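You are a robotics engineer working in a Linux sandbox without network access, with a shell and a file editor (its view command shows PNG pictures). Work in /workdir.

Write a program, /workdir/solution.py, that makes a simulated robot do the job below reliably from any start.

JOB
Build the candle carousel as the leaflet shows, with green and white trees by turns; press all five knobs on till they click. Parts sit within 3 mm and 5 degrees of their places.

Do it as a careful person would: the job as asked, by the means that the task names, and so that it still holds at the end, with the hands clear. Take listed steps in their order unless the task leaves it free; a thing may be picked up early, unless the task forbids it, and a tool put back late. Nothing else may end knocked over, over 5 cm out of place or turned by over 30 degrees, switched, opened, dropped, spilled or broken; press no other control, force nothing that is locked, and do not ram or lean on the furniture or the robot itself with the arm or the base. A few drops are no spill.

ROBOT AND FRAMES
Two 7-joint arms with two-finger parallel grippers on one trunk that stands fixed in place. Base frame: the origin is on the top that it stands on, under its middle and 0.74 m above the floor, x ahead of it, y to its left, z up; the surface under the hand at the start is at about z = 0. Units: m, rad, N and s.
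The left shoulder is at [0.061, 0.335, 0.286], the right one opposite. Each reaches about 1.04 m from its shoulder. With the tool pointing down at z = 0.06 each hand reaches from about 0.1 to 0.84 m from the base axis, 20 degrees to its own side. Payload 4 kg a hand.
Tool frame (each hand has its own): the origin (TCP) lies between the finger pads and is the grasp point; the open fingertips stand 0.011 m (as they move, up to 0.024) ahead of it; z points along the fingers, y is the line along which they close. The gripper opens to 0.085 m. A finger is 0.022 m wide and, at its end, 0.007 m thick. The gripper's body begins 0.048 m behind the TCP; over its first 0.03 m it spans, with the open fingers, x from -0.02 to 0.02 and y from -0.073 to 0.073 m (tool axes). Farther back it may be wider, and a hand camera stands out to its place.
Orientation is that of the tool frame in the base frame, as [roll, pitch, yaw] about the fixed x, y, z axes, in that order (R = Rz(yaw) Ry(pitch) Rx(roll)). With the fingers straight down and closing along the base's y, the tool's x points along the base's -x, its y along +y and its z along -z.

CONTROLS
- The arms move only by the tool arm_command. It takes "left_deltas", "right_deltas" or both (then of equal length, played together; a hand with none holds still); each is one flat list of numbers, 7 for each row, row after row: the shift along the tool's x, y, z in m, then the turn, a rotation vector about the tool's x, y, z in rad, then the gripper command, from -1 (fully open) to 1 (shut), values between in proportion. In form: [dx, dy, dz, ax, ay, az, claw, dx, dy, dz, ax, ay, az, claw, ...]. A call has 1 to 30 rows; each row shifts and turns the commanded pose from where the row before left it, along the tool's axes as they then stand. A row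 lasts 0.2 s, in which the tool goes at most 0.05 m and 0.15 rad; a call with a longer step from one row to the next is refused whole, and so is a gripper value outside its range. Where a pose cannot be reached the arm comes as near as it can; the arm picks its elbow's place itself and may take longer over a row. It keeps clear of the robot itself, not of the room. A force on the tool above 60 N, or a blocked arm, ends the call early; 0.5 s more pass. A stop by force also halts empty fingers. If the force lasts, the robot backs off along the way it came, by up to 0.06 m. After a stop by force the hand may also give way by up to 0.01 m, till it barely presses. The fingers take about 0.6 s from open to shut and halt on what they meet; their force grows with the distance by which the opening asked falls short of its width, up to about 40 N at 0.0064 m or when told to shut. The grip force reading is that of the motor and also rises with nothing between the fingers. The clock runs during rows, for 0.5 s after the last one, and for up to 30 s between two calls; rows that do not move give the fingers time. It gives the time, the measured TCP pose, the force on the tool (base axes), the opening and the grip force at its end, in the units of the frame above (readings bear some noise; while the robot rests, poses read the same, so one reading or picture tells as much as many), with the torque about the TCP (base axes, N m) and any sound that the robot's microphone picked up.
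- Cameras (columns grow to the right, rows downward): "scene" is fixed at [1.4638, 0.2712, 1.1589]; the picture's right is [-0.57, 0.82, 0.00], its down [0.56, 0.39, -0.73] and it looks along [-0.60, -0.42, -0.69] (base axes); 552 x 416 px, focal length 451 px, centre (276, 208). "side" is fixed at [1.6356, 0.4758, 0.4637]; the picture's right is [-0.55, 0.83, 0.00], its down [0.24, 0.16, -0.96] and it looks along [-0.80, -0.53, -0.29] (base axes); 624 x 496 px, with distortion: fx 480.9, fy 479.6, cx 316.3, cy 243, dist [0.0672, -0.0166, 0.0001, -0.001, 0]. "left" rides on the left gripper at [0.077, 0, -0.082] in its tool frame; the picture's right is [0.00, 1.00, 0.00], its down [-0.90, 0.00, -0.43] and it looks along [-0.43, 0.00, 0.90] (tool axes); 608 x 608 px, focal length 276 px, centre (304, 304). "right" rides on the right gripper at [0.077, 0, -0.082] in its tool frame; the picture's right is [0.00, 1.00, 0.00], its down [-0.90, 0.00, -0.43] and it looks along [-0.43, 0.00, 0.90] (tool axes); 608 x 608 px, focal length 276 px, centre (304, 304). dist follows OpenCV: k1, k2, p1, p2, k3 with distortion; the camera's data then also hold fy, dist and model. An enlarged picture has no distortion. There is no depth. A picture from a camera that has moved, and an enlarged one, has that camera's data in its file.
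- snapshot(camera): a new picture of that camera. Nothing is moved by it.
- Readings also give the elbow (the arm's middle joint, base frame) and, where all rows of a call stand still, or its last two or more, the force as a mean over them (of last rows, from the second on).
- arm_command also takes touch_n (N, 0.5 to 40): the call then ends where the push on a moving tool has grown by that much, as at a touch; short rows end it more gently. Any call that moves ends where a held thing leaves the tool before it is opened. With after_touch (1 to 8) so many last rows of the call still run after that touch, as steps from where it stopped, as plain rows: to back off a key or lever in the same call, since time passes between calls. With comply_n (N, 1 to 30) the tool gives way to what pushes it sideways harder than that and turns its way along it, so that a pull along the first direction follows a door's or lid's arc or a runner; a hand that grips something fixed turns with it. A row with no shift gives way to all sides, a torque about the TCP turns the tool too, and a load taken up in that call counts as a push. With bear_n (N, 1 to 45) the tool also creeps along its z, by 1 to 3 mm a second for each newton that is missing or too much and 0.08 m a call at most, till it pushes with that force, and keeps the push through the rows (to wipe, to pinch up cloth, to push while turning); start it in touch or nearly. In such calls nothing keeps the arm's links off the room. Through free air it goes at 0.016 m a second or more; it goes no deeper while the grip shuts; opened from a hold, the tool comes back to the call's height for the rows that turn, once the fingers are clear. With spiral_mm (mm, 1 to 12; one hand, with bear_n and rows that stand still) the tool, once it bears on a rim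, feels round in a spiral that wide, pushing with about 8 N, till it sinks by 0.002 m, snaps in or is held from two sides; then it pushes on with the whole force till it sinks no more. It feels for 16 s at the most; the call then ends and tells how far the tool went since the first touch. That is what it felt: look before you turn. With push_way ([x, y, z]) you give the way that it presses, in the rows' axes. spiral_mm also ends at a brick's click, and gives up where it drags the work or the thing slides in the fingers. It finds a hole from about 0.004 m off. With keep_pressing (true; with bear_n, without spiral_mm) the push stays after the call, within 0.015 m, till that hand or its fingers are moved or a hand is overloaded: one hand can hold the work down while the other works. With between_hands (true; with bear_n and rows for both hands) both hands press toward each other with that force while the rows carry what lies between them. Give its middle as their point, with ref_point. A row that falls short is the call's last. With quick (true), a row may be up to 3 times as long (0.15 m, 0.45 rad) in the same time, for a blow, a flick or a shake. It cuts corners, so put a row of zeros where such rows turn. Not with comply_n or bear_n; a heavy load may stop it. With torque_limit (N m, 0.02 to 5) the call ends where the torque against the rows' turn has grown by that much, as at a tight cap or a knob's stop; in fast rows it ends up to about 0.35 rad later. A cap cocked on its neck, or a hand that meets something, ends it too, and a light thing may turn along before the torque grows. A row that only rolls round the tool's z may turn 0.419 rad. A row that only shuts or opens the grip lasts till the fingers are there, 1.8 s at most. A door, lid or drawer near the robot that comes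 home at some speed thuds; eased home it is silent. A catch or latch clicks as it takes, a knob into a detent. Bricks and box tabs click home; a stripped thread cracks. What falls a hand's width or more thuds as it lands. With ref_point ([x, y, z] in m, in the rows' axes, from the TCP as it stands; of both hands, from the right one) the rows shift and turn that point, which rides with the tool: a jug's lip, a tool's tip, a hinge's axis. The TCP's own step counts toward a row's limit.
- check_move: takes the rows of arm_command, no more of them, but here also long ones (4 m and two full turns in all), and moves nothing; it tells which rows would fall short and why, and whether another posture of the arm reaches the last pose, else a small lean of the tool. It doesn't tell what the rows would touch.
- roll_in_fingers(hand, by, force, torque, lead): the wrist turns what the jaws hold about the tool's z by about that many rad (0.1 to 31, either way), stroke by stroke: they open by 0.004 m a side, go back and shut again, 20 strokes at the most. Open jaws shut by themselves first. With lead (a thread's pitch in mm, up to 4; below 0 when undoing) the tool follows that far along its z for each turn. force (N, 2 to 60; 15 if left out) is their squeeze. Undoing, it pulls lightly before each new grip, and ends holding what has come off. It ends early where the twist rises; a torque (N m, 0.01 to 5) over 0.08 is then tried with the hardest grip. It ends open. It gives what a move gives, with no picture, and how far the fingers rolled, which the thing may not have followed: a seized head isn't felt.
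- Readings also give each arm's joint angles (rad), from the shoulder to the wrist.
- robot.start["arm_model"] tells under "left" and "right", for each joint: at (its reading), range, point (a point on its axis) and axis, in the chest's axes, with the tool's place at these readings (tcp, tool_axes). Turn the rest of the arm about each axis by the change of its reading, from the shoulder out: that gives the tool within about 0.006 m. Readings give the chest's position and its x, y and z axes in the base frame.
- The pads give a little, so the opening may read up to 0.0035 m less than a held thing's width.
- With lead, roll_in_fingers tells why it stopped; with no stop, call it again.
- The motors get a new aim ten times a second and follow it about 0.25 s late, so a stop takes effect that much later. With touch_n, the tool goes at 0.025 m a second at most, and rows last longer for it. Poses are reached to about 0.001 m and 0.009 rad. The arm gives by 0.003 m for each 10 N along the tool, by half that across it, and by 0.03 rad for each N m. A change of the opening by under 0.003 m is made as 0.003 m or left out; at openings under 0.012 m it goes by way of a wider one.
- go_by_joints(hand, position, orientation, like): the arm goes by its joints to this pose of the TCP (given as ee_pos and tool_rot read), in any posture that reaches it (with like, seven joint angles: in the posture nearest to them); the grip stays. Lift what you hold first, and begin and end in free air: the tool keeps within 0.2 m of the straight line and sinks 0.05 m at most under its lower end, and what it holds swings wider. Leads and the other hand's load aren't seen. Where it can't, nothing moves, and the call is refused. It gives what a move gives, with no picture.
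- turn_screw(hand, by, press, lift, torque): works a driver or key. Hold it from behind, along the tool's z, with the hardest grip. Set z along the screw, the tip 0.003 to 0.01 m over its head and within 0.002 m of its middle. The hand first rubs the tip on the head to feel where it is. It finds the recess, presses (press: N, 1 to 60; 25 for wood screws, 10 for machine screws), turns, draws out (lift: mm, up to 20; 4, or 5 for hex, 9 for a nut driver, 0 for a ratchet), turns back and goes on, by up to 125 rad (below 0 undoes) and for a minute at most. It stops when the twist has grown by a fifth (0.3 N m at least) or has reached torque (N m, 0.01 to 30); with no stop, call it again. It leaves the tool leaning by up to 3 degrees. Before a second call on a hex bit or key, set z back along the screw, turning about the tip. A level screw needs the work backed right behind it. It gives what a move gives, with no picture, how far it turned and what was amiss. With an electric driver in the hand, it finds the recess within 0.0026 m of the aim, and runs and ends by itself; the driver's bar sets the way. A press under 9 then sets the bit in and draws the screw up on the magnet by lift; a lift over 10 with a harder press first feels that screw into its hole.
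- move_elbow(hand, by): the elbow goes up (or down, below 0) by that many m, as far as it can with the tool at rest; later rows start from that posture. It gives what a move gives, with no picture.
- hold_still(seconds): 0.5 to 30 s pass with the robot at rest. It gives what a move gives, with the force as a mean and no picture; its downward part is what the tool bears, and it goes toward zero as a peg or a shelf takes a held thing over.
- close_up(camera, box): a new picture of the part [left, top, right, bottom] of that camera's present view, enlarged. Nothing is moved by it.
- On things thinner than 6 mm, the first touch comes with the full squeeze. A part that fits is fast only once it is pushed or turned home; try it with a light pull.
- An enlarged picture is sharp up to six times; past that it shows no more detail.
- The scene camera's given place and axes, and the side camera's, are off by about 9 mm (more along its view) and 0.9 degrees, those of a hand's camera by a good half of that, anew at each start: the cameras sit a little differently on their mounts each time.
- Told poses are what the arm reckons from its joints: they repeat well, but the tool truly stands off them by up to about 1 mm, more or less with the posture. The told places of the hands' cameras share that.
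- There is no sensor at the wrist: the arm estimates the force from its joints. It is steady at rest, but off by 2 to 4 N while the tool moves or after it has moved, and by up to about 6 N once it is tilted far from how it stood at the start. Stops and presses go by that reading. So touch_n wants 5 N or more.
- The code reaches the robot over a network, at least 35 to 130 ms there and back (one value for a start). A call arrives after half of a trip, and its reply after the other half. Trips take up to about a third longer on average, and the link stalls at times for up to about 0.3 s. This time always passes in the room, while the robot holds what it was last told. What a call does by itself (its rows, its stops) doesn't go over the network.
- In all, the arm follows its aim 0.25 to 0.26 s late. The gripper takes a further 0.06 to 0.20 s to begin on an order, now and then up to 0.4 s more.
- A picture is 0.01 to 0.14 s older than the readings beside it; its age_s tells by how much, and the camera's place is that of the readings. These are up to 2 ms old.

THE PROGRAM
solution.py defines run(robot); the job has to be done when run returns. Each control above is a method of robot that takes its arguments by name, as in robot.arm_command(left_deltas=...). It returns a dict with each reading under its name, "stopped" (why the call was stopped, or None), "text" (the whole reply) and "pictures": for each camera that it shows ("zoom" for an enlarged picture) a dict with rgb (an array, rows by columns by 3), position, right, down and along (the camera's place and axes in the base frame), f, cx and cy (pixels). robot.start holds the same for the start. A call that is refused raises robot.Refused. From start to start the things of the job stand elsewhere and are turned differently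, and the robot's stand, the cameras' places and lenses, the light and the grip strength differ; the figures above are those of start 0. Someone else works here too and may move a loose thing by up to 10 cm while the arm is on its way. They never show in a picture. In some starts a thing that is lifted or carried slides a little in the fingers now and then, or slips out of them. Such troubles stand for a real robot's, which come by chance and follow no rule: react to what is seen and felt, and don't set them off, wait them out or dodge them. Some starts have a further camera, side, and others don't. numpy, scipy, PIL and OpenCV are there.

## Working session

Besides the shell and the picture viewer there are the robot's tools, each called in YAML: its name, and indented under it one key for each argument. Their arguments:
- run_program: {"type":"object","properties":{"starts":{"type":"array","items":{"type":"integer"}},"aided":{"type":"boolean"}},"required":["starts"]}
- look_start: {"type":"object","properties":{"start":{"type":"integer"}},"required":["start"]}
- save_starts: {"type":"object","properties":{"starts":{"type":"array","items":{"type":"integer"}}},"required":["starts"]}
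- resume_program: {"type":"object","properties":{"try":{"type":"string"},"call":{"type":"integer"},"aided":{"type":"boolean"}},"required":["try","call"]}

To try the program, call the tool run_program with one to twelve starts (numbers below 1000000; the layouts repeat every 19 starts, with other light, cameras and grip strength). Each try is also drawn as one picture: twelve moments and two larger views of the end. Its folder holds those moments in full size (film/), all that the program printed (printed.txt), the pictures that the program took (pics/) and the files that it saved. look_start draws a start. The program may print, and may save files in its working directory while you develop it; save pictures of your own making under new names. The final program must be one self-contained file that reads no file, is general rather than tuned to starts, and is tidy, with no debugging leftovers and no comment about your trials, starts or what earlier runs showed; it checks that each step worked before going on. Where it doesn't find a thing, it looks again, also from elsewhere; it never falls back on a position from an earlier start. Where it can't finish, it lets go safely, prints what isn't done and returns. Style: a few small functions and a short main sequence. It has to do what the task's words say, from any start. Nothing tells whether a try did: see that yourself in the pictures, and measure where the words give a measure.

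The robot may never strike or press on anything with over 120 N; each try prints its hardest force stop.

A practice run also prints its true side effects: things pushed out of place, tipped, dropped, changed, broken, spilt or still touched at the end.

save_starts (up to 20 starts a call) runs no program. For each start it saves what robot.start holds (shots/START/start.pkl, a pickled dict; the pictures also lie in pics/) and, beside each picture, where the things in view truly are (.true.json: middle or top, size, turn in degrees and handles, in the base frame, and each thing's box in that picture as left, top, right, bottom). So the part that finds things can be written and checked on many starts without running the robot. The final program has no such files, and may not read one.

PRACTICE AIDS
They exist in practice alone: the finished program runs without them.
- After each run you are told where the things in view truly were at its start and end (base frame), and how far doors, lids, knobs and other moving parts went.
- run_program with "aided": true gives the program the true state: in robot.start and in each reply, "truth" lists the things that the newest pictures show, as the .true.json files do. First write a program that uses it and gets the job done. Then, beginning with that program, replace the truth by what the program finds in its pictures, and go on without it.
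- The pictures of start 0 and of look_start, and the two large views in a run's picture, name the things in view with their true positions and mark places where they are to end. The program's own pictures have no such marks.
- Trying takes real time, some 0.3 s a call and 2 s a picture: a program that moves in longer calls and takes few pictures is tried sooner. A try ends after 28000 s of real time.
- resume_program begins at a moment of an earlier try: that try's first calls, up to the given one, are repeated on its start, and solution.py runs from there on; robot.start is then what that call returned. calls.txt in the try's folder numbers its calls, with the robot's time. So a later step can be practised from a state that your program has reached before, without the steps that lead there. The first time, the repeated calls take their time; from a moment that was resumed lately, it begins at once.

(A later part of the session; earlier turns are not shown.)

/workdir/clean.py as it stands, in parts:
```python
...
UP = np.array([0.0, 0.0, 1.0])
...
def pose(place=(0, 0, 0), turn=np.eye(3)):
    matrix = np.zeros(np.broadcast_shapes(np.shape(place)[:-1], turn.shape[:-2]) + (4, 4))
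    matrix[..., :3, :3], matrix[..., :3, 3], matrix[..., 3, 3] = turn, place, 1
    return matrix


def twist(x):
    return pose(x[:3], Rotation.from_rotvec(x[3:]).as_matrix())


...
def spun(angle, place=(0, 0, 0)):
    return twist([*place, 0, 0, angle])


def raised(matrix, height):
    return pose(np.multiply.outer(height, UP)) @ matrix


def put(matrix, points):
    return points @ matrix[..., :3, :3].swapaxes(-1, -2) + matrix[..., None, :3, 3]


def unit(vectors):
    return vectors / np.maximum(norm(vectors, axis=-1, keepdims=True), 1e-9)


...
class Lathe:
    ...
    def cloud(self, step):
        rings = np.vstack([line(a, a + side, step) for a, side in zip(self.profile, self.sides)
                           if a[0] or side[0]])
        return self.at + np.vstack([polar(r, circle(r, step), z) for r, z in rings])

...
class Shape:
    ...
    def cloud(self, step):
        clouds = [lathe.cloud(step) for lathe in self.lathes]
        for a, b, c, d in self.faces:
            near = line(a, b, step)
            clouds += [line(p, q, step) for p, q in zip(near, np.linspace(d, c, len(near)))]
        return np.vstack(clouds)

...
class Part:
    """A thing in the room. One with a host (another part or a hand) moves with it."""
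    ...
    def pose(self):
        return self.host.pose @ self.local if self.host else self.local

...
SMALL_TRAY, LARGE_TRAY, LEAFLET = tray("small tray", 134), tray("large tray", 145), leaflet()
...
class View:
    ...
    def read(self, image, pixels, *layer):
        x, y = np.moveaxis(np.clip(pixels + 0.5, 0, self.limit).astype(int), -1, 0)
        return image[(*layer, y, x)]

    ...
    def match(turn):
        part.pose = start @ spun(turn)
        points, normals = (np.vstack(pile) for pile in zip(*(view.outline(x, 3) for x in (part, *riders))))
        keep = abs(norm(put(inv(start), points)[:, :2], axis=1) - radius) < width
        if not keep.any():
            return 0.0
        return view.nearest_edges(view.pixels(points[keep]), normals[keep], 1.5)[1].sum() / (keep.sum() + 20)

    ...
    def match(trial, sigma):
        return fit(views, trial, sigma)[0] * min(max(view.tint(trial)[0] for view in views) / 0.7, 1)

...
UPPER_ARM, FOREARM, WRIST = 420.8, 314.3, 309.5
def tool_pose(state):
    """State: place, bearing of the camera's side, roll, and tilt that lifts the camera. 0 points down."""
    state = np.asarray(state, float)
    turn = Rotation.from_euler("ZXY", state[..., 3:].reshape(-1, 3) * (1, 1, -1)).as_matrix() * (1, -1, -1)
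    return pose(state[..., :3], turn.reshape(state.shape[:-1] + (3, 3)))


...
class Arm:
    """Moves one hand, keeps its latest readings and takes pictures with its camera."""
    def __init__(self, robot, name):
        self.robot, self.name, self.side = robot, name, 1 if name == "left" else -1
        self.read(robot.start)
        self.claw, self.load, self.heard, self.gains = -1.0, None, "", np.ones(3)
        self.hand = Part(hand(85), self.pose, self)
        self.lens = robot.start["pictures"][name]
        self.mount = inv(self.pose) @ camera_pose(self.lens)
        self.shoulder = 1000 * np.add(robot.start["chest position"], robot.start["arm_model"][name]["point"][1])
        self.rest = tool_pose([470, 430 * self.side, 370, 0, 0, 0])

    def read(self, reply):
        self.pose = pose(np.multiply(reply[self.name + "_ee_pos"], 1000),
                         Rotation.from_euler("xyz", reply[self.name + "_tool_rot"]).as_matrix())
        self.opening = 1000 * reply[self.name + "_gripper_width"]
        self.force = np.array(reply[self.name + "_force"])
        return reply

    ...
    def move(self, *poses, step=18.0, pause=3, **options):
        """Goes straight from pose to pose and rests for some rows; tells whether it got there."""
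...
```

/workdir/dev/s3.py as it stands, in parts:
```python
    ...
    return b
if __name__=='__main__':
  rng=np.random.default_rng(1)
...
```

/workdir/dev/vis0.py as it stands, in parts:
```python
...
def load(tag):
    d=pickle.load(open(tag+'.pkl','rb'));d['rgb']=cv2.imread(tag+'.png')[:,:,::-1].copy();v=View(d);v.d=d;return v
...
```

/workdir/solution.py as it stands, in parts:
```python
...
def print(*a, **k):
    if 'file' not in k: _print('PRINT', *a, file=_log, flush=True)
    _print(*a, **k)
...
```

```bash
cd /workdir; cp solution.py /tmp/sol_022.py; cat clean.py > solution.py; cat >> solution.py <<'EOF'

def run(robot):
    def tr(tag):
        r = robot.snapshot(camera="left")
        cv2.imwrite(tag + ".jpg", r["pictures"]["left"]["rgb"][:, :, ::-1])
        print(tag, np.round(r["left_ee_pos"], 4), [(t["name"], t.get("centre"), t.get("tilt")) for t in r["truth"] if "turnt" in t["name"] or "tray" in t["name"]])
        return r
    r = tr("a0")
    arm = Arm.__new__(Arm); arm.robot, arm.name, arm.claw, arm.load, arm.heard = robot, "left", 1.0, None, ""
    arm.read(r)
    arm.move(raised(arm.pose, 19), pause=0); tr("a1")
    for k in range(1, 6):
        arm.move(pose((4, -10, 4)) @ arm.pose, pause=0); tr("b%d" % k)
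EOF
ls runs/022_start19 | head -8
```

```text
calls.txt
film
film.png
log.txt
pics
printed.txt
solution.py
state_221.txt
```

resume_program:
  try: "022_start19"
  call: 109
  aided: true

```text
start 19: the program crashed; ended at 250 s after 1 calls; force stops 0; side effects: car wheel is still touched; picture: runs/023_start19/film.png
truly, at the start (base frame, m): carousel base middle [0.624, -0.03, 0.017], turned 93.0 degrees; carousel turntable middle [0.545, 0.173, 0.084], turned 0.0 degrees; wooden tree middle [0.607, -0.405, 0.033], turned 0.0 degrees; carousel pillar middle [0.54, -0.405, 0.063], turned 0.0 degrees; carousel candle middle [0.74, -0.405, 0.015], turned 0.0 degrees; wooden tree middle [0.577, -0.275, 0.033], turned -51.0 degrees; carousel pillar middle [0.54, -0.338, 0.063], turned 0.0 degrees; carousel candle middle [0.74, -0.338, 0.015], turned 0.0 degrees; wooden tree middle [0.595, -0.341, 0.033], turned 171.0 degrees; carousel pillar middle [0.54, -0.272, 0.063], turned 0.0 degrees; carousel candle middle [0.74, -0.272, 0.015], turned 0.0 degrees; wooden tree middle [0.636, -0.246, 0.033], turned -103.0 degrees; carousel pillar middle [0.54, -0.205, 0.063], turned 0.0 degrees; carousel candle middle [0.74, -0.205, 0.015], turned 0.0 degrees; carousel roof middle [0.554, 0.327, 0.016], turned 90.0 degrees; carousel fan middle [0.69, 0.21, 0.018], turned 0.0 degrees
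truly, at the end (base frame, m): carousel base middle [0.624, -0.03, 0.017], turned 93.0 degrees; carousel turntable middle [0.545, 0.173, 0.084], turned 0.0 degrees; wooden tree middle [0.607, -0.405, 0.033], turned 0.0 degrees; carousel pillar middle [0.54, -0.405, 0.063], turned 0.0 degrees; carousel candle middle [0.74, -0.405, 0.015], turned 0.0 degrees; wooden tree middle [0.577, -0.275, 0.033], turned -51.0 degrees; carousel pillar middle [0.54, -0.338, 0.063], turned 0.0 degrees; carousel candle middle [0.74, -0.338, 0.015], turned 0.0 degrees; wooden tree middle [0.595, -0.341, 0.033], turned 171.0 degrees; carousel pillar middle [0.54, -0.272, 0.063], turned 0.0 degrees; carousel candle middle [0.74, -0.272, 0.015], turned 0.0 degrees; wooden tree middle [0.636, -0.246, 0.033], turned -103.0 degrees; carousel pillar middle [0.54, -0.205, 0.063], turned 0.0 degrees; carousel candle middle [0.74, -0.205, 0.015], turned 0.0 degrees; carousel roof middle [0.554, 0.327, 0.016], turned 90.0 degrees; carousel fan middle [0.69, 0.21, 0.018], turned 0.0 degrees
Traceback (most recent call last):
  File "solution.py", line 1316, in run
    r = tr("a0")
  File "solution.py", line 1314, in tr
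    print(tag, np.round(r["left_ee_pos"], 4), [(t["name"], t.get("centre"), t.get("tilt")) for t in r["truth"] if "turnt" in t["name"] or "tray" in t["name"]])
                        ~^^^^^^^^^^^^^^^
KeyError: 'left_ee_pos'
```

```bash
cd /workdir; python3 - <<'EOF'
s=open('solution.py').read()
s=s.replace('np.round(r["left_ee_pos"], 4), ','np.round(arm.pose[:3,3], 1), ').replace('''    r = tr("a0")
    arm = Arm.__new__(Arm); arm.robot, arm.name, arm.claw, arm.load, arm.heard = robot, "left", 1.0, None, ""
    arm.read(r)
''','''    arm = Arm.__new__(Arm); arm.robot, arm.name, arm.claw, arm.load, arm.heard = robot, "left", 1.0, None, ""
    arm.read(robot.start); tr("a0")
''')
open('solution.py','w').write(s)
EOF
```

```text
(no output)
```

resume_program:
  try: "022_start19"
  call: 109
  aided: true

```text
start 19: the program ran to its end; ended at 255 s after 13 calls; force stops 0; side effects: car wheel is still touched; picture: runs/024_start19/film.png
truly, at the start (base frame, m): carousel base middle [0.624, -0.03, 0.017], turned 93.0 degrees; carousel turntable middle [0.545, 0.173, 0.084], turned 0.0 degrees; wooden tree middle [0.607, -0.405, 0.033], turned 0.0 degrees; carousel pillar middle [0.54, -0.405, 0.063], turned 0.0 degrees; carousel candle middle [0.74, -0.405, 0.015], turned 0.0 degrees; wooden tree middle [0.577, -0.275, 0.033], turned -51.0 degrees; carousel pillar middle [0.54, -0.338, 0.063], turned 0.0 degrees; carousel candle middle [0.74, -0.338, 0.015], turned 0.0 degrees; wooden tree middle [0.595, -0.341, 0.033], turned 171.0 degrees; carousel pillar middle [0.54, -0.272, 0.063], turned 0.0 degrees; carousel candle middle [0.74, -0.272, 0.015], turned 0.0 degrees; wooden tree middle [0.636, -0.246, 0.033], turned -103.0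 degrees; carousel pillar middle [0.54, -0.205, 0.063], turned 0.0 degrees; carousel candle middle [0.74, -0.205, 0.015], turned 0.0 degrees; carousel roof middle [0.554, 0.327, 0.016], turned 90.0 degrees; carousel fan middle [0.69, 0.21, 0.018], turned 0.0 degrees
truly, at the end (base frame, m): carousel base middle [0.624, -0.03, 0.017], turned 93.0 degrees; carousel turntable middle [0.565, 0.123, 0.123], turned 0.0 degrees; wooden tree middle [0.607, -0.405, 0.033], turned 0.0 degrees; carousel pillar middle [0.54, -0.405, 0.063], turned 0.0 degrees; carousel candle middle [0.74, -0.405, 0.015], turned 0.0 degrees; wooden tree middle [0.577, -0.275, 0.033], turned -51.0 degrees; carousel pillar middle [0.54, -0.338, 0.063], turned 0.0 degrees; carousel candle middle [0.74, -0.338, 0.015], turned 0.0 degrees; wooden tree middle [0.595, -0.341, 0.033], turned 171.0 degrees; carousel pillar middle [0.54, -0.272, 0.063], turned 0.0 degrees; carousel candle middle [0.74, -0.272, 0.015], turned 0.0 degrees; wooden tree middle [0.636, -0.246, 0.033], turned -103.0 degrees; carousel pillar middle [0.54, -0.205, 0.063], turned 0.0 degrees; carousel candle middle [0.74, -0.205, 0.015], turned 0.0 degrees; carousel roof middle [0.554, 0.327, 0.016], turned 90.0 degrees; carousel fan middle [0.69, 0.21, 0.018], turned 0.0 degrees
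a0 [542.5 174.8 130.5] [('carousel turntable', [0.545, 0.173, 0.084], 0)]
a1 [542.  174.7 149.6] [('carousel turntable', [0.544, 0.173, 0.103], 0)]
b1 [546.5 164.9 153.6] [('carousel turntable', [0.549, 0.163, 0.107], 0)]
b2 [550.  154.6 158. ] [('carousel turntable', [0.553, 0.153, 0.112], 0)]
b3 [554.  144.2 161.5] [('carousel turntable', [0.556, 0.143, 0.115], 0)]
b4 [558.4 134.9 165.1] [('carousel turntable', [0.56, 0.133, 0.119], 0)]
b5 [562.1 125.  169.3] [('carousel turntable', [0.565, 0.123, 0.123], 0)]
```

```bash
cd /workdir; ./lg 022 33 "tilt 111.0 dir -69" 14 200; grep "top knob" runs/022_start33/log.txt | grep -E "search|locate" | cut -c1-150
```

```text
CHOOSE top knob goal [628.7 371.3 18.1] tilt 111 dir -69 yaw 111.2 ('left' '[676.7 415.9 15.1] tilt 90 dir -167 yaw -167' 'grasp' '[672.1 414.9 32.6] [12.7 0 -10]') 0.4s
CHOOSE top knob goal [548.1 58.8 166] tilt 0 dir -80 yaw -81.2 ('left' '[628.7 371.3 18.1] tilt 111 dir -69 yaw 111.2' 'grasp' '[636 352.7 34] [-68.8 0 -21]') 0.5s
 l t1209 1 [546.4 58.9 203.8] [-29.5 -0.3 0.1] err [0.1 0 0] F [-0.6 0.4 -1.6] w 28.1 by reach_around
 l t1210 1 [546.1 59 211.3] [-29.5 -0.4 0.2] err [-0.3 0.1 0.2] F [-1.3 1.4 -1.9] w 28.1 by fly
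 l t1216 29 [672.5 415.5 61.7] [12.8 0.1 -10.2] err [0.4 0.6 0.1] F [-1.6 1.9 -0.4] w 28.1 by fly
 l t1218 4 [672.4 414.9 48.4] [12.7 0.2 -10.1] err [0.3 0 0.8] F [-2 1.2 0] w 28.1 by fly
v100 left by reach_around zoom 3.5 real 2033 MB 282
 locate v100 top knob m 0.19 tint 1.00 [676 417.3 14.9] tilt 89.1 dir -167 yaw -167.1 moved [-0.7 1.4 -0.2] 
PRINT the top knob is not where it was
 l t1219 2 [672.4 414.7 74.4] [12.7 0.2 -10.1] err [0 -0.2 0.2] F [-0.6 2.3 -1.3] w 28.1 by fly
 l t1226 30 [497.4 311 460.4] [-83.5 0.2 18.3] err [-1.2 0.5 -0.1] F [-0.9 2.7 0] w 28.1 by fly
 l t1227 1 [485.4 304.4 460.2] [-90.1 0 20.1] err [-0.4 0.4 -0.2] F [0.1 2.4 0.1] w 28.1 by fly
 l t1228 4 [487.1 303 460.3] [-90 -0.1 20.1] err [0.1 -0.5 -0.2] F [-0.9 1.9 0.2] w 28.1 by fly
 l t1230 1 [487.1 302.9 460.3] [-90 -0.1 20.1] err [0 -0.1 0] F [-0.8 1.8 0.2] w 85.3 by look_from
    search 1.7s v034 top knob m 0.48 tint 1.00 [676.7, 415.9, 15.1] tilt 90.0 dir -167 yaw -167.0 moved [0.0, 0.0, 0.0] 
    locate v100 top knob m 0.19 tint 1.00 [676.0, 417.3, 14.9] tilt 89.1 dir -167 yaw -167.1 moved [-0.7, 1.4, -0.2] 
    search 1.5s v104 top knob m 0.49 tint 1.00 [676.1, 418.0, 15.1] tilt 90.0 dir -166 yaw 14.7 moved [0.0, 0.0, 0.0] 
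    locate v106 top knob m 0.19 tint 1.00 [675.8, 417.3, 15.2] tilt 90.5 dir -166 yaw 12.9 moved [-0.3, -0.7, 0.1] 
    search 1.5s v110 top knob m 0.51 tint 1.00 [676.0, 418.1, 15.1] tilt 90.0 dir -166 yaw 14.5 moved [0.0, 0.0, 0.0] 
    locate v112 top knob m 0.21 tint 1.00 [675.7, 417.4, 15.2] tilt 90.6 dir -166 yaw 13.6 moved [-0.3, -0.7, 0.2] 
    search 1.6s v116 top knob m 0.52 tint 1.00 [675.9, 418.5, 15.0] tilt 90.0 dir -166 yaw -164.7 moved [0.0, 0.0, 0.0] 
    locate v118 top knob m 0.20 tint 1.00 [675.6, 417.4, 15.0] tilt 89.9 dir -166 yaw -165.2 moved [-0.3, -1.2, -0.0] 
    search 1.5s v122 top knob m 0.54 tint 1.00 [675.9, 418.7, 15.1] tilt 90.0 dir -165 yaw -164.4 moved [0.0, 0.0, 0.0] 
    locate v124 top knob m 0.21 tint 1.00 [675.6, 417.3, 15.3] tilt 91.0 dir -166 yaw 13.6 moved [-0.3, -1.4, 0.3] 
    search 1.4s v128 top knob m 0.52 tint 1.00 [676.1, 418.5, 15.0] tilt 90.0 dir -165 yaw -164.9 moved [0.0, 0.0, 0.0] 
    locate v130 top knob m 0.20 tint 1.00 [675.5, 417.4, 14.7] tilt 88.9 dir -167 yaw -166.6 moved [-0.7, -1.1, -0.3] 
```

```bash
cd /workdir/dev; cat ov.py; python3 ov.py 3 0.7 022.33/v100- 022.33/v100 022.33/v104
```

```text
from t import *
# usage: ov.py cols scale tags...   draws the recorded fits
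ims=[]
for t in sys.argv[3:]:
    v=runview(t.rstrip('-'));ps=[Part(SH[n],T) for n,B,T,m in v.d['fits']]
    names={p.shape.name for p in ps}
    v.screens=[s for s in v.screens if not any(s.shape is p.shape and norm(s.middle-p.middle)<15 for p in ps)]
    im=draw(v,[] if t[-1]=='-' else ps);cv2.putText(im,t,(5,15),0,.5,(255,255,0),1);ims.append(im)
show(ims,int(sys.argv[1]),float(sys.argv[2]))
```

View /workdir/pics/m.png

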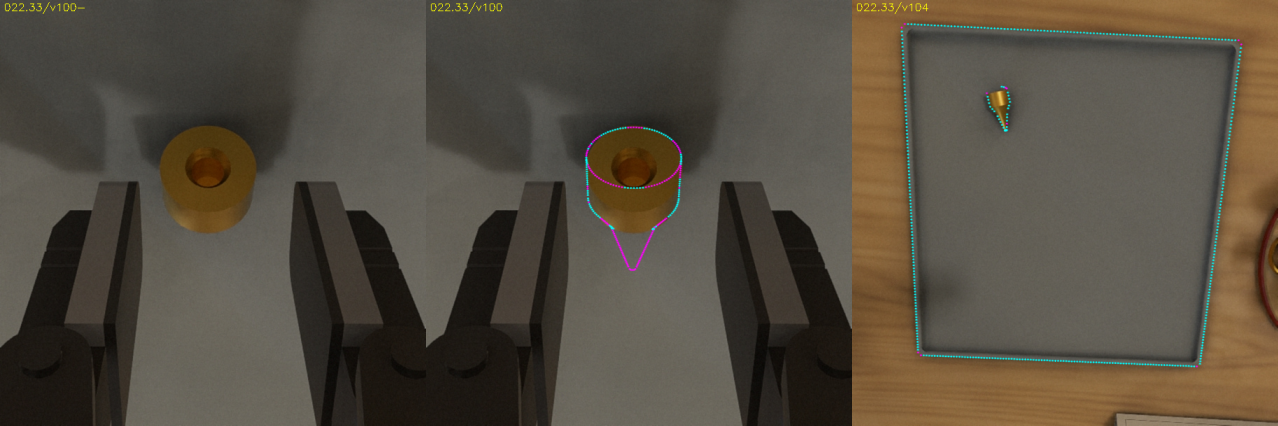

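```bash
cd /workdir; ./lg 022 27 "CHOOSE fan" 200 200 | grep -E "held|refit|PRINT|locate|by sight|CHOOSE" | head -24; echo; ./lg 022 25 "v114 top knob" 400 200 | grep -E "held|PRINT|locate|by sight|CHOOSE|by lower|by bear|heard|refit.*fan" | sed 's/stopped in row.*got//' | head -60
```

```text
CHOOSE fan goal [592.7 7.5 141.4] tilt 0.1 dir -144 yaw -92.4 ('left' '[688.9 260.9 6] tilt 0 dir 139 yaw 44.7' 'grasp' '[688.9 260.9 44] [44.7 0 0]') 0.2s
 locate v092 fan m 0.64 tint 1.00 [689.5 260.5 6] tilt 0 dir -20 yaw 44.7 moved [0.6 -0.4 0] TRUE err [-0.5 0.5 0] tilt 0 yaw 0
v093 left by sight zoom 2 real 1984 MB 407
 held v093 fan m 0.12 tint 1.00 [592.8 7.7 191.8] tilt 0.4 dir 156 yaw -92.4 moved [0.3 0 -4.9] TRUE err [-0.2 0.7 -0.2] tilt 1 yaw -130
 refit v093 base m 0.51 tint 0.00 [592.9 8.2 0] tilt 0 dir -138 yaw 86.8 moved [-0.5 0.6 0] TRUE err [-0.1 1.2 0] tilt 0 yaw 87
 refit v093 roof m 0.29 tint 0.00 [592.5 7.5 113.5] tilt 0.1 dir -145 yaw -92.5 moved [0.1 -1.1 0] TRUE err [-0.5 0.5 0.5] tilt 0 yaw -92
v094 left by sight zoom 1.1 real 1986 MB 407
 held v094 fan m 0.10 tint 0.93 [595.6 8.7 191.8] tilt 0.6 dir -138 yaw -92 moved [2.7 1 0] TRUE err [2.5 1.6 -0.2] tilt 1 yaw -130
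 refit v094 base m 0.56 tint 0.00 [592.8 8.7 0] tilt 0 dir -138 yaw 86.8 moved [0 0.5 0] TRUE err [-0.2 1.7 0] tilt 0 yaw 87
 refit v094 roof m 0.44 tint 1.00 [592.7 7.9 113.5] tilt 0.1 dir -145 yaw -92.8 moved [0.2 -0.2 0] TRUE err [-0.3 0.9 0.5] tilt 0 yaw -92
PRINT the fan and its place are not both to be seen
 refit v097 base m 0.58 tint 0.00 [593.4 8.3 0] tilt 0 dir -138 yaw 86.8 moved [0.6 -0.4 0] TRUE err [0.4 1.3 0] tilt 0 yaw 87
 refit v097 base m 0.58 tint 0.00 [593.5 8.2 0] tilt 0 dir -139 yaw 86.5 moved [0.1 -0.1 0] TRUE err [0.5 1.2 0] tilt 0 yaw 87
 locate v098 large tray m 0.60 tint 1.00 [629.3 305.8 0] tilt 0 dir -58 yaw -0.3 moved [1.3 -1 0] 
 locate v099 small tray m 0.31 tint 1.00 [640.3 -253.5 0] tilt 0 dir 158 yaw 0 moved [1 -0.2 0] 
CHOOSE fan goal [593 6.8 141.4] tilt 0.1 dir -145 yaw -93.1 ('left' '[692 259.3 6] tilt 0 dir 142 yaw 7.8' 'grasp' '[692 259.3 44] [7.8 0 0]') 0.2s
 locate v100 fan m 0.63 tint 1.00 [692.6 259.6 6] tilt 0.1 dir -71 yaw 7.9 moved [0.6 0.3 0] TRUE err [-0.4 0.6 0] tilt 0 yaw 8
v101 left by sight zoom 2 real 2159 MB 407
 held v101 fan m 0.36 tint 0.93 [593.5 6.9 199.6] tilt 0.8 dir -77 yaw -94 moved [0.2 0.1 3] TRUE err [-0.4 0.8 -0.4] tilt 1 yaw -94
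 refit v101 base m 0.53 tint 0.00 [593.1 8.1 0] tilt 0 dir -138 yaw 86.5 moved [-0.4 -0.1 0] TRUE err [0.1 1.1 0] tilt 0 yaw 87
 refit v101 roof m 0.33 tint 0.00 [593 7.8 113.5] tilt 0.1 dir -145 yaw -92.9 moved [0.1 0.5 0] TRUE err [0 0.7 0.5] tilt 0 yaw -92
 refit v102 base m 0.57 tint 0.00 [593 7.9 0] tilt 0 dir -138 yaw 86.8 moved [0 -0.3 0] TRUE err [0 0.8 0] tilt 0 yaw 87
 refit v102 roof m 0.46 tint 0.00 [592.7 7.6 113.5] tilt 0.1 dir -144 yaw -92.3 moved [-0.3 0.2 0] TRUE err [-0.3 0.6 0.5] tilt 0 yaw -92
 refit v102 fan m 0.41 tint 1.00 [592.3 7.6 141.4] tilt 0.1 dir -145 yaw -93.2 moved [-0.2 0.5 0] TRUE err [-0.7 0.6 -0.6] tilt 1 yaw -93

CHOOSE top knob goal [623.7 25.5 166] tilt 0.1 dir -155 yaw -51.4 ('left' '[709.5 255.2 17.9] tilt 111.8 dir -72 yaw -128.8' 'grasp' '[715.9 236 33.5] [-71.6 -0.1 -21.8]') 0.5s
 locate v117 top knob m 0.62 tint 1.00 [709 255.3 17.3] tilt 109.5 dir -71 yaw -131.4 moved [-0.4 0.1 -0.6] 
 l t1542 5 {'touch_n': 6} [715.2 236.8 33] [-71.2 0 -19.7] err [-0.1 0.1 -0.7] F [-0.1 1.1 0.3] w 28.4 by lower
v118 left by sight zoom 2.3 real 2626 MB 414
 held v118 top knob m 0.58 tint 1.00 [624.4 25.6 198.9] tilt 0.6 dir 124 yaw -111.3 moved [0.1 0.1 -0.6] 
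 refit v118 fan m 0.41 tint 1.00 [623.9 26.1 141.4] tilt 0.1 dir -155 yaw -51.2 moved [0.2 0.6 0] TRUE err [0.9 0.1 -0.6] tilt 0 yaw -51
v119 left by sight zoom 2.3 real 2638 MB 414
 held v119 top knob m 0.63 tint 1.00 [622.3 25.8 193.2] tilt 0.7 dir -96 yaw -111 moved [0.1 0.1 -0.1] 
 refit v119 fan m 0.40 tint 1.00 [624 25.9 141.4] tilt 0.1 dir -156 yaw -51.1 moved [0 -0.2 0] TRUE err [1 -0.1 -0.6] tilt 0 yaw -51
v120 left by sight zoom 2.3 real 2651 MB 414
 held v120 top knob m 0.64 tint 1.00 [622.3 25.3 191.8] tilt 1.2 dir -95 yaw -111 moved [0.1 0.1 -0.1] 
 refit v120 fan m 0.40 tint 1.00 [623.8 25.8 141.4] tilt 0.1 dir -156 yaw -51.1 moved [-0.2 -0.1 0] TRUE err [0.8 -0.2 -0.6] tilt 0 yaw -51
v121 left by sight zoom 2.3 real 2669 MB 414
 held v121 top knob m 0.65 tint 1.00 [624.2 27.7 192.1] tilt 0.7 dir -74 yaw -110.8 moved [0 0 0] 
 refit v121 fan m 0.40 tint 1.00 [624 25.9 141.4] tilt 0.1 dir -155 yaw -51.1 moved [0.3 0.1 0] TRUE err [1 -0.1 -0.6] tilt 0 yaw -51
v122 left by sight zoom 2.3 real 2692 MB 414
 held v122 top knob m 0.65 tint 1.00 [620.7 26.4 185.4] tilt 1.4 dir -60 yaw -110.8 moved [0 0 0] 
 refit v122 fan m 0.41 tint 1.00 [623.7 25.9 141.4] tilt 0.1 dir -155 yaw -51 moved [-0.4 0 0] TRUE err [0.6 -0.1 -0.6] tilt 0 yaw -51
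v123 left by sight zoom 2.3 real 2711 MB 414
 held v123 top knob m 0.65 tint 1.00 [626.4 28.3 195.2] tilt 0.7 dir -129 yaw -110.6 moved [0.1 0.1 -0.1] 
 refit v123 fan m 0.40 tint 1.00 [623.9 26 141.4] tilt 0.1 dir -155 yaw -51.2 moved [0.2 0.1 0] TRUE err [0.9 -0.1 -0.6] tilt 0 yaw -51
PRINT the top knob does not go into its place
 l t1609 4 {'touch_n': 6} [716.5 235.5 45.9] [-70.8 -0.7 -21.2] err [0.6 -0.3 0.1] F [-1.9 0.2 0.3] w 17.6 {'hardest press of base trunk or arm so far': '71 N'} by lower
 l t1612 12 {'touch_n': 6} [716.3 236 34] [-70.8 -1.3 -21.5] err [0.4 0.2 0.7] F [-0.6 -0.1 0.7] w 17.6 {'hardest press of base trunk or arm so far': '71 N'} by lower
 locate v127 large tray m 0.59 tint 1.00 [633.2 302.7 0.1] tilt 0 dir 162 yaw 88 moved [0.3 -1.4 0] 
 locate v128 small tray m 0.32 tint 1.00 [636.8 -255 0] tilt 0 dir 104 yaw -0.7 moved [1.6 0.5 0] 
CHOOSE top knob goal [624.7 25.7 166] tilt 0.1 dir -155 yaw -51.5 ('left' '[709.2 254.3 18] tilt 110.7 dir -72 yaw 106.9' 'grasp' '[715.2 235.3 34] [-72.4 0.2 -20.7]') 0.5s
 locate v129 top knob m 0.59 tint 1.00 [709.2 254.1 17.3] tilt 108.3 dir -71 yaw 107.8 moved [0 -0.3 -0.7] 
 l t1706 5 {'touch_n': 6} [715.4 235.7 34.2] [-71.4 0.6 -18.1] err [0.1 -0.1 0.1] F [1.4 -0.3 2.8] w 27.6 {'hardest press of base trunk or arm so far': '71 N'} by lower
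v130 left by sight zoom 2.3 real 2877 MB 414
 held v130 top knob m 0.66 tint 1.00 [624.4 24.7 197.2] tilt 0.3 dir 30 yaw -97 moved [0 -0.2 -0.3] 
 refit v130 fan m 0.29 tint 1.00 [623.5 24.7 141.4] tilt 0.1 dir -155 yaw -32.1 moved [-1.2 -1 0] TRUE err [0.5 -1.3 -0.6] tilt 0 yaw -51
 l t1721 12 {'touch_n': 6} [618.1 46.7 181.1] [-77.2 0.8 90.1] err [-0.1 -0.2 2.3] F [-2.2 3.5 0.2] w 17.6 {'hardest press of base trunk or arm so far': '71 N'} by lower
 refit v131 fan m 0.43 tint 1.00 [623.6 25.5 141.4] tilt 0.1 dir -155 yaw -51 moved [0.6 0.7 0] TRUE err [0.5 -0.5 -0.6] tilt 0 yaw -51
```

```bash
cd /workdir; sed -n '/v117 left/,/v119 left/p' runs/022_start25/log.txt | sed 's/-0\.0\b/0/g; s/\.0\b//g; s/, / /g; s/  */ /g' | cut -c1-420; grep -c "hardest press" runs/0[12]*/log.txt | grep -v ":0"
```

```text
v117 left by reach_around zoom 3.3 real 2598 MB 414
 locate v117 top knob m 0.62 tint 1.00 [709 255.3 17.3] tilt 109.5 dir -71 yaw -131.4 moved [-0.4 0.1 -0.6] 
 l t1540 3 [715.2 236.6 41.1] [-71.2 0 -19.6] err [-0.1 -0.1 0.4] F [-1.2 1.5 1.2] w 28.4 q [0.2 1.3 -0.5 0.4 0.8 1.6 0.8] by reach_around
 l t1542 5 {'touch_n': 6} [715.2 236.8 33] [-71.2 0 -19.7] err [-0.1 0.1 -0.7] F [-0.1 1.1 0.3] w 28.4 q [0.2 1.4 -0.5 0.4 0.8 1.6 0.8] by lower
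 l t1543 1 [715.1 237 34.1] [-71.7 0 -19.7] err [-0.1 0.2 1.1] F [-0.4 0.7 -0.1] w 17.6 q [0.2 1.4 -0.5 0.5 0.8 1.6 0.8] by reach_around
 l t1544 1 [714.8 237.3 45.4] [-71.6 -0.1 -19.6] err [-0.3 0.3 -1.1] F [0.1 0.2 -0.4] w 17.6 q [0.2 1.3 -0.5 0.5 0.8 1.6 0.8] by fly
 l t1551 30 [589.6 51.6 207.5] [19.5 0 41.4] err [0.9 0.1 1.3] F [-1.3 1.3 1.3] w 17.6 q [0.9 0.6 0.1 1.6 0.9 0.8 -1.7] by fly
 l t1554 11 [607.9 10.9 215] [38.9 -0.7 89.6] err [0.4 -0.8 4.1] F [0.1 1.7 0.9] w 17.6 q [1.3 1.2 0.5 1.3 1.1 1.4 -2.3] {'the left forearm leant on something up to 15 N': ''} by fly
 l t1555 4 [606.9 11.7 212.1] [38.6 -0.5 89.6] err [0.6 0.2 2.5] F [-0.5 1.9 1.1] w 17.6 q [1.3 1.2 0.5 1.3 1.1 1.4 -2.3] {'the left forearm leant on something up to 22 N': ''} by fly
v118 left by sight zoom 2.3 real 2626 MB 414
 held v118 top knob m 0.58 tint 1.00 [624.4 25.6 198.9] tilt 0.6 dir 124 yaw -111.3 moved [0.1 0.1 -0.6] 
 refit v118 base m 0.00 tint 0.00 [622.9 25.4 0] tilt 0 dir -163 yaw -0.3 moved [0 0 0] TRUE err [-0.1 0.4 0] tilt 0 yaw 90
 refit v118 roof m 0.00 tint 0.00 [624.3 25.1 113.5] tilt 0.1 dir -156 yaw -1.6 moved [0 0 0] TRUE err [1.3 0.1 0.5] tilt 0 yaw -1
 turn v118 1.1 [623.8 25.5 141.4] tilt 0.1 dir -155 yaw -50.3 TRUE err [0.7 -0.5 -0.6] tilt 0 yaw -51
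 refit v118 fan m 0.41 tint 1.00 [623.9 26.1 141.4] tilt 0.1 dir -155 yaw -51.2 moved [0.2 0.6 0] TRUE err [0.9 0.1 -0.6] tilt 0 yaw -51
 l t1557 3 [608 9.9 203.9] [38.8 -1 89.7] err [1.5 -2.2 9.7] F [-0.4 2.5 1.2] w 17.6 q [1.3 1.2 0.5 1.2 1.1 1.4 -2.4] {'the left forearm leant on something up to 49 N': '' 'hardest press of base trunk or arm so far': '49 N'} by insert
 l t1558 2 [607.7 12 196.4] [38.9 -0.4 89.3] err [1.2 -0.1 5.2] F [0.6 2.5 0.9] w 17.6 q [1.3 1.2 0.5 1.2 1.1 1.4 -2.4] {'the left forearm leant on something up to 61 N': '' 'hardest press of base trunk or arm so far': '65 N'} by insert
 l t1559 15 {'touch_n': 6} [609.3 10.2 200.4] [38.7 -1.5 89] err [2.8 -1.9 22] F [-0.3 3.2 0.6] w 17.6 q [1.3 1.2 0.5 1.2 1.1 1.3 -2.4] stopped in row 5 (left hand): the arm was blocked (forearm on something outside); cmd is now the measured one {'the left forearm leant on something up to 70 N': '' 'hardest press of base trunk or arm so far': '70 N'} by lower
 l t1561 4 [604.9 11.6 206.5] [38.8 0.5 89.7] err [-1.6 -0.5 -3.7] F [-1.6 2.4 -0.5] w 17.6 q [1.3 1.2 0.5 1.3 1.1 1.4 -2.3] {'the left forearm leant on something up to 28 N': '' 'hardest press of base trunk or arm so far': '70 N'} by insert
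v119 left by sight zoom 2.3 real 2638 MB 414
runs/022_start25/log.txt:94
runs/022_start36/log.txt:26
```

```bash
cd /workdir; grep -m3 "leant" runs/022_start36/log.txt | sed 's/-0\.0\b/0/g; s/\.0\b//g; s/, / /g; s/  */ /g' | cut -c1-330; grep -c leant runs/0[12]*/log.txt | grep -v ":0"; ls runs/022_start25/film runs/022_start36/film | tr '\n' ' '; python3 - <<'EOF'
import cv2,numpy as np,glob
a=[cv2.imread(f) for f in sorted(glob.glob('/workdir/runs/022_start25/film/*.png'))[-2:]+sorted(glob.glob('/workdir/runs/022_start36/film/*.png'))[-2:]]
print([x.shape for x in a]);cv2.imwrite('/workdir/pics/m.png',np.vstack([np.hstack(a[:2]),np.hstack(a[2:])]))
EOF
```

```text
 l t1201 14 [552.5 36.6 240.9] [49.1 -2.4 86.9] err [2.4 -7.3 30.1] F [-2.1 1 -3.4] w 17.5 q [1.5 1.3 1 1.3 0.5 1.3 -2] stopped in row 14 (left hand): the arm was blocked (forearm on something outside); cmd is now the measured one {'the left forearm leant on something up to 67 N': '' 'hardest press of base trunk or arm so far': 
 l t1203 1 [549.7 42.6 246.3] [50.4 -0.8 89.6] err [-1 -2 5.4] F [-1.4 -0.3 -1.8] w 17.5 q [1.5 1.3 1 1.3 0.5 1.3 -2] {'the left forearm leant on something up to 20 N': '' 'hardest press of base trunk or arm so far': '66 N'} by fly
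 l t1204 6 [550.8 38.4 236.3] [50 -2.4 88.3] err [0.1 -6.2 25.9] F [-2.9 -0.3 -2.1] w 17.5 q [1.5 1.3 1 1.2 0.5 1.3 -2] stopped in row 4 (left hand): the arm was blocked (forearm on something outside); cmd is now the measured one {'the left forearm leant on something up to 69 N': '' 'hardest press of base trunk or arm so far': '
runs/021_start16/log.txt:3
runs/022_start22/log.txt:3
runs/022_start25/log.txt:23
runs/022_start36/log.txt:7
runs/022_start25/film: 00_0s.png 01_60s.png 02_102s.png 03_165s.png 04_264s.png 05_412s.png 06_576s.png 07_846s.png 08_998s.png 09_1229s.png 10_1434s.png 11_1756s.png  runs/022_start36/film: 00_0s.png 01_51s.png 02_90s.png 03_133s.png 04_195s.png 05_301s.png 06_407s.png 07_564s.png 08_771s.png 09_951s.png 10_1118s.png 11_1260s.png [(400, 640, 3), (400, 640, 3), (400, 640, 3), (400, 640, 3)]
```

View /workdir/pics/m.png

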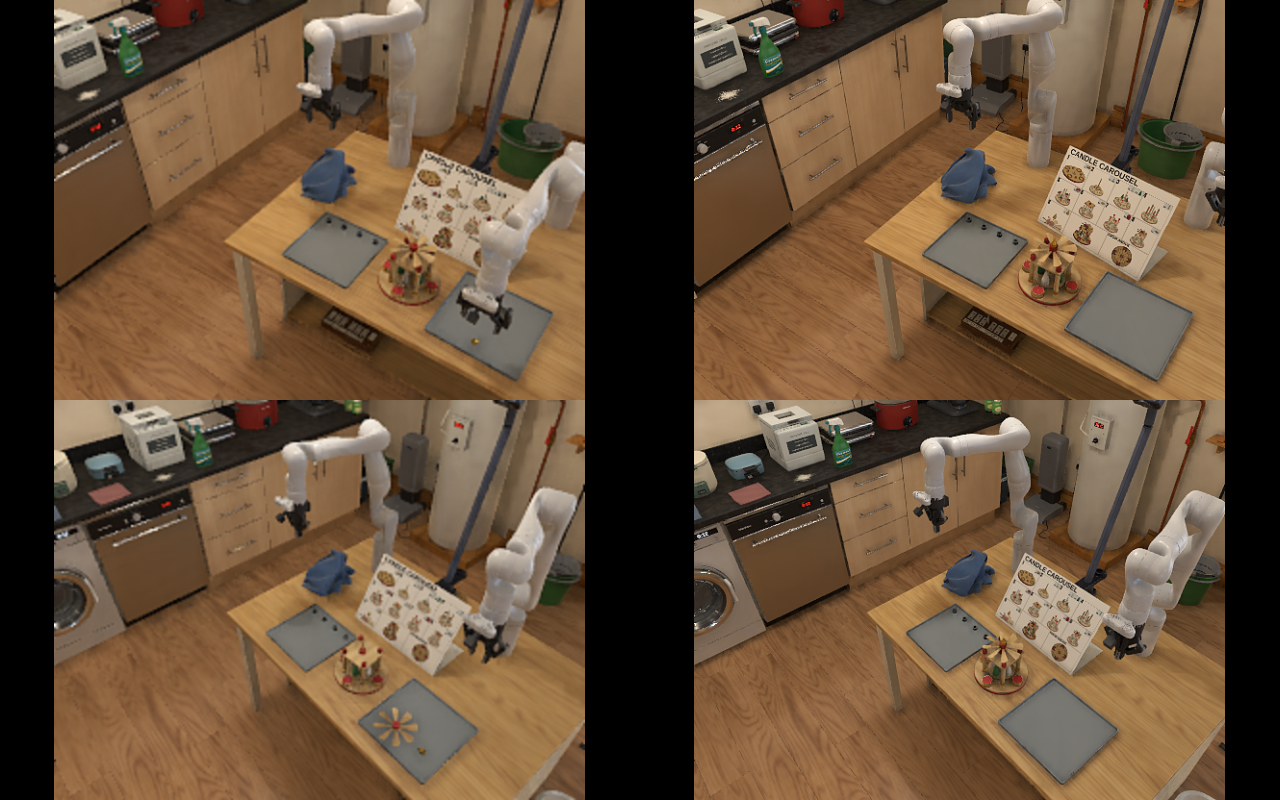

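```bash
cd /workdir/dev; cat > s11.py <<'EOF'
from t import *
import re
st=pickle.load(open(glob.glob('/workdir/shots/*/start.pkl')[0],'rb'))
def fk(name,q):
    m=st['arm_model'][name];T=np.eye(4);pts=[]
    for at,p,a,qq in zip(m['at'],m['point'],m['axis'],q):
        p=np.array(p)*1e3+np.array(st['chest position'])*1e3;pts.append(put(T,p)[0])
        T=T@pose(p)@twist([0,0,0,*np.array(a)*(qq-at)])@pose(-p)
    return np.array(pts)
def up_model(sh,tool):
    axis=tool[:3,2];w=tool[:3,3]-WRIST*axis-sh;span=norm(w);side=unit(np.cross(UP,w))
    bend=np.arccos(np.clip((span**2+FOREARM**2-UPPER_ARM**2)/(2*span*FOREARM),-1,1))
    f=np.cos(bend)*w/span+np.sin(bend)*np.cross(side,w/span);return sh+w,sh+w-FOREARM*f,side
if __name__=='__main__':
  rows=[]
  for f in sorted(glob.glob('/workdir/runs/02[012]_*/log.txt')):
    txt=open(f).read()
    lf=[(float(m[0]),m[1],m[2]) for m in re.findall(r'leaflet m (\S+) tint \S+ (\[.*?\]) tilt \S+ dir \S+ yaw (\S+)',txt)];lf=max(lf)
    LP=Part(LEAFLET,spun(np.radians(float(lf[2])),eval(lf[1])));C=LP.cloud(6);worst=[]
    for l in txt.split('\n'):
        m=re.match(r'\s+([lr]) t(\d+) \d+ .*?(\[[^]]*\]) (\[[^]]*\]) err .* q (\[[^]]*\])',l)
        if not m: continue
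        name='left' if m[1]=='l' else 'right';tool=tool_pose([*eval(m[3]),*np.radians(eval(m[4]))]);P=fk(name,eval(m[5]))
        w,e,side=up_model(P[1],tool);ax=unit(w-P[1]);a=unit(np.cross(ax,e-P[1]));b=unit(np.cross(ax,P[3]-P[1]));sw=np.degrees(np.arctan2(np.cross(a,b)@ax,a@b))
        d=lambda e:norm(np.linspace(w,e,30)[:,None]-C,axis=2).min()
        rows.append((m[1]=='l',eval(m[4])[2],sw));worst.append((round(d(P[3])),round(d(e)),round(sw),m[1],m[2],m[3],m[4],'LEANT' if 'leant' in l else ''))
    worst.sort();print(f.split('/')[-2],lf[1:],*worst[0]);L=[w for w in worst if w[-1]]
    if L: print('      leant:',[w[:3] for w in L][::3],'free from',[w[:3] for w in worst if not w[-1]][:3])
  R=np.array(rows)
  for k in (0,1):
    for lo,hi in ((-99,30),(30,60),(60,120)):
        x=R[(R[:,0]==k)&(R[:,1]>lo)&(R[:,1]<hi),2]
        if len(x):print('left' if k else 'right',lo,hi,len(x),np.percentile(x,[0,2,20,50,80,98,100]).round())
EOF
python3 s11.py
```

```text
020_start1 ('[391.1, 75.8, 0.0]', '5.9') 174 174 1 r 750 [472.1, 75.0, 48.7] [170.2, -0.1, -15.0] 
020_start2 ('[454.6, 103.0, -0.0]', '-0.3') 163 157 -170 r 852 [651.1, 95.1, 162.6] [35.6, -0.4, 3.1] 
020_start4 ('[456.3, -14.2, -0.0]', '-0.6') 163 189 -28 r 599 [708.3, 10.5, 50.0] [4.4, -0.2, 4.9] 
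020_start7 ('[377.3, 16.7, -0.0]', '5.1') 194 192 16 r 439 [504.8, 71.9, 57.0] [171.7, 0.5, -20.6] 
021_start10 ('[373.6, 79.2, -0.0]', '5.0') 184 184 8 r 320 [499.7, -1.7, 53.3] [166.6, -0.4, -20.2] 
021_start12 ('[328.9, -8.4, -0.0]', '9.0') 209 208 19 r 1521 [441.0, 22.3, 53.2] [168.4, -0.2, -15.0] 
021_start16 ('[359.9, 107.1, -0.0]', '-0.1') 192 192 3 r 554 [469.7, 141.4, 86.8] [162.5, -0.4, -20.5] 
      leant: [(218, 200, -58)] free from [(192, 192, 3), (217, 212, 6), (217, 213, 6)]
021_start5 ('[427.3, -126.1, -0.0]', '-4.9') 171 236 127 r 1588 [664.0, -84.7, 117.9] [90.8, -0.1, 89.8] 
022_start19 ('[411.6, -105.0, 0.0]', '4.3') 192 192 0 r 910 [484.8, -132.8, 72.4] [145.9, 0.0, -14.9] 
022_start22 ('[385.1, 12.0, 0.0]', '-8.9') 5 5 7 l 1196 [544.8, 63.0, 180.5] [28.7, -0.3, 90.3] LEANT
      leant: [(5, 5, 7)] free from [(5, 5, 7), (78, 78, 6), (81, 81, 6)]
022_start25 ('[422.0, 59.0, 0.0]', '-9.9') 44 82 31 l 1581 [606.0, 8.4, 188.5] [37.8, -1.1, 88.8] LEANT
      leant: [(44, 82, 31), (55, 82, 25), (58, 86, 26), (59, 88, 26), (59, 89, 27), (61, 90, 27), (62, 91, 27), (64, 94, 28)] free from [(57, 84, 26), (57, 86, 26), (59, 89, 27)]
022_start26 ('[376.4, 16.2, -0.0]', '5.0') 170 170 11 r 417 [502.9, 71.5, 56.3] [170.6, -0.1, -24.9] 
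022_start27 ('[422.8, -60.6, 0.0]', '4.6') 188 186 23 r 652 [509.2, 13.0, 49.3] [162.8, 0.2, -14.9] 
022_start28 ('[423.8, -27.0, -0.0]', '-2.9') 172 172 11 r 658 [505.5, 5.7, 50.4] [171.1, 0.1, -15.1] 
022_start30 ('[419.0, -26.4, -0.0]', '13.2') 174 175 -173 r 1182 [648.1, 66.0, 170.9] [34.3, -0.0, -0.0] 
022_start32 ('[419.4, -95.5, 0.0]', '-12.4') 183 183 7 r 314 [562.7, -24.8, 53.8] [166.5, 0.1, -20.6] 
022_start33 ('[364.2, 81.2, 0.0]', '-1.0') 199 235 -23 r 773 [549.0, 141.6, 45.6] [89.7, -0.4, -0.2] 
022_start34 ('[420.0, -16.0, -0.0]', '-2.6') 185 185 -2 r 653 [474.9, -114.0, 83.6] [144.2, -0.1, -15.0] 
022_start36 ('[367.1, 37.8, -0.0]', '0.5') 52 108 51 l 1204 [550.8, 38.4, 236.3] [50.0, -2.4, 88.3] LEANT
      leant: [(52, 108, 51), (54, 109, 52), (162, 184, 51)] free from [(56, 85, 29), (56, 86, 29), (58, 111, 53)]
022_start37 ('[370.1, 72.3, -0.0]', '-0.9') 204 204 0 r 656 [429.2, -93.5, 72.6] [137.1, -0.1, -10.5] 
right -99 30 7936 [-173.  -38.  -18.   -8.    4.   50.  178.]
right 30 60 69 [-11.  -7.  -1.   0.   1.   3.   3.]
right 60 120 62 [ 30.  30.  32.  41.  86. 127. 127.]
left -99 30 4459 [-67. -51. -31. -15.  -6.   7.  81.]
left 30 60 107 [-72. -70.  -4.  -2.  60.  75.  75.]
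left 60 120 139 [-125. -123. -105.  -79.   26.   51.   53.]
```

```bash
cd /workdir; f() { sed 's/-0\.0\b/0/g; s/\.0\b//g; s/, / /g; s/  */ /g; s/; cmd[^{]*//' | cut -c1-${1:-300}; }; grep "leaflet" runs/022_start22/log.txt | f 150; grep -B6 -A4 "leant" runs/022_start22/log.txt | grep -v "refit\|turn v" | f; echo; grep -B2 -A1 leant runs/021_start16/log.txt | f
```

```text
 search 5.6s v015 leaflet m 0.44 tint 0.83 [378.2 14 0] tilt 0 dir -34 yaw -8.8 moved [0 0 0] 
 search 13.2s v016 leaflet m 0.44 tint 0.82 [385.1 12 0] tilt 0 dir -150 yaw -8.9 moved [0 0 0] 
 search 4.4s v063 leaflet m 0.44 tint 0.83 [378.4 14.2 0] tilt 0 dir -3 yaw -8.8 moved [0 0 0] 
 search 4.3s v064 leaflet m 0.43 tint 0.81 [386.7 13.1 0] tilt 0 dir -22 yaw -8.3 moved [0 0 0] 
v095 left by sight zoom 2.3 real 2088 MB 379
 held v095 top knob m 0.55 tint 1.00 [563.2 73.1 196.9] tilt 0.3 dir -133 yaw 52 moved [0.2 0 -0.5] 
 l t1192 6 [544.6 63 208.2] [29.6 -0.1 90] err [0.4 0.3 13.7] F [0.2 -1.4 1.8] w 17.5 q [1.2 1 0.1 1.8 1.5 1.5 -2.8] stopped in row 6 (left hand): the arm was blocked{'the left wrist leant on something up to 23 N': ''} by insert
 l t1193 2 [544.8 62.3 192.4] [29.1 -0.1 90] err [0.6 -0.4 0.9] F [1.3 0.1 1.3] w 17.5 q [1.2 1.1 0.1 1.7 1.5 1.5 -2.8] {'the left wrist leant on something up to 14 N': ''} by insert
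 l t1196 13 {'touch_n': 6} [544.8 63 180.5] [28.7 -0.3 90.3] err [0.6 0.3 1.7] F [0.5 -1.1 5.2] w 17.5 q [1.2 1.1 0.1 1.7 1.5 1.5 -2.8] {'the left wrist leant on something up to 7 N': ''} by lower
 l t1197 1 [544.7 62.9 178.2] [28.7 -0.2 89.9] err [-0.1 -0.1 -2.3] F [-1.1 -1 1.3] w 28.4 q [1.2 1.1 0.1 1.8 1.5 1.5 -2.8] by back_off
 l t1200 11 [544.3 63.3 318.3] [28.7 -0.2 89.9] err [-0.4 0.4 -0.2] F [1.5 -0.5 2.3] w 28.4 q [1.2 0.8 0.1 1.8 1.5 1.5 -2.6] by back_off
 l t1201 1 [544.5 63.4 321.6] [28.7 -0.2 89.8] err [0.2 0.1 0.6] F [1.3 -0.8 1.5] w 28.4 q [1.2 0.8 0.1 1.8 1.5 1.5 -2.6] by fly
 l t1205 16 [561.9 69.1 242.8] [-27.3 0 0.2] err [-0.1 -1 -0.5] F [-0.9 0.4 -0.2] w 28.4 q [0.1 0.8 -0.8 1.1 0.5 1.4 -0.3] by fly

 locate v080 candle m 0.70 tint 1.00 [657.2 -182.5 5.7] tilt 0 dir -26 yaw 0.4 moved [0.1 1 0] TRUE err [0.2 0.5 -0.8] tilt 0 yaw 4
 l t1048 3 [650.8 -180.9 48] [165.4 0.2 -14.9] err [-0.2 0 0.4] F [-0.3 -0.2 0.7] w 48.1 q [0.6 1.4 -0.8 0.5 1 1.3 2.4] by <genexpr>
 l t1049 5 {'touch_n': 6} [650.7 -180.8 40] [165.4 0.2 -14.8] err [-0.3 0.1 -0.6] F [1.5 0.6 1.4] w 48.1 q [0.6 1.4 -0.8 0.5 1 1.2 2.4] {'the left upper arm leant on something up to 11 N': ''} by <genexpr>
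 l t1051 1 [651.2 -181.6 40] [165.5 -0.2 -15.1] err [0.5 -0.8 0] F [1.5 0.5 0.3] w 38 q [0.6 1.4 -0.8 0.5 1 1.2 2.4] {'the left upper arm leant on something up to 9 N': ''} by grip
 l t1052 1 [651 -181 52.4] [165.4 -0.1 -15] err [-0.2 0.6 0] F [-1 0.1 -1.8] w 38 q [0.6 1.4 -0.8 0.5 1 1.3 2.4] {'the left upper arm leant on something up to 9 N': ''} by <genexpr>
 l t1055 16 [580.5 -15.5 73.1] [-84.7 -0.2 -14.9] err [-0.2 -0.1 0.2] F [0.6 -1.3 -1.6] w 38 q [0.5 1.2 -0.6 0.7 0.7 1.6 0.5] by <genexpr>
```

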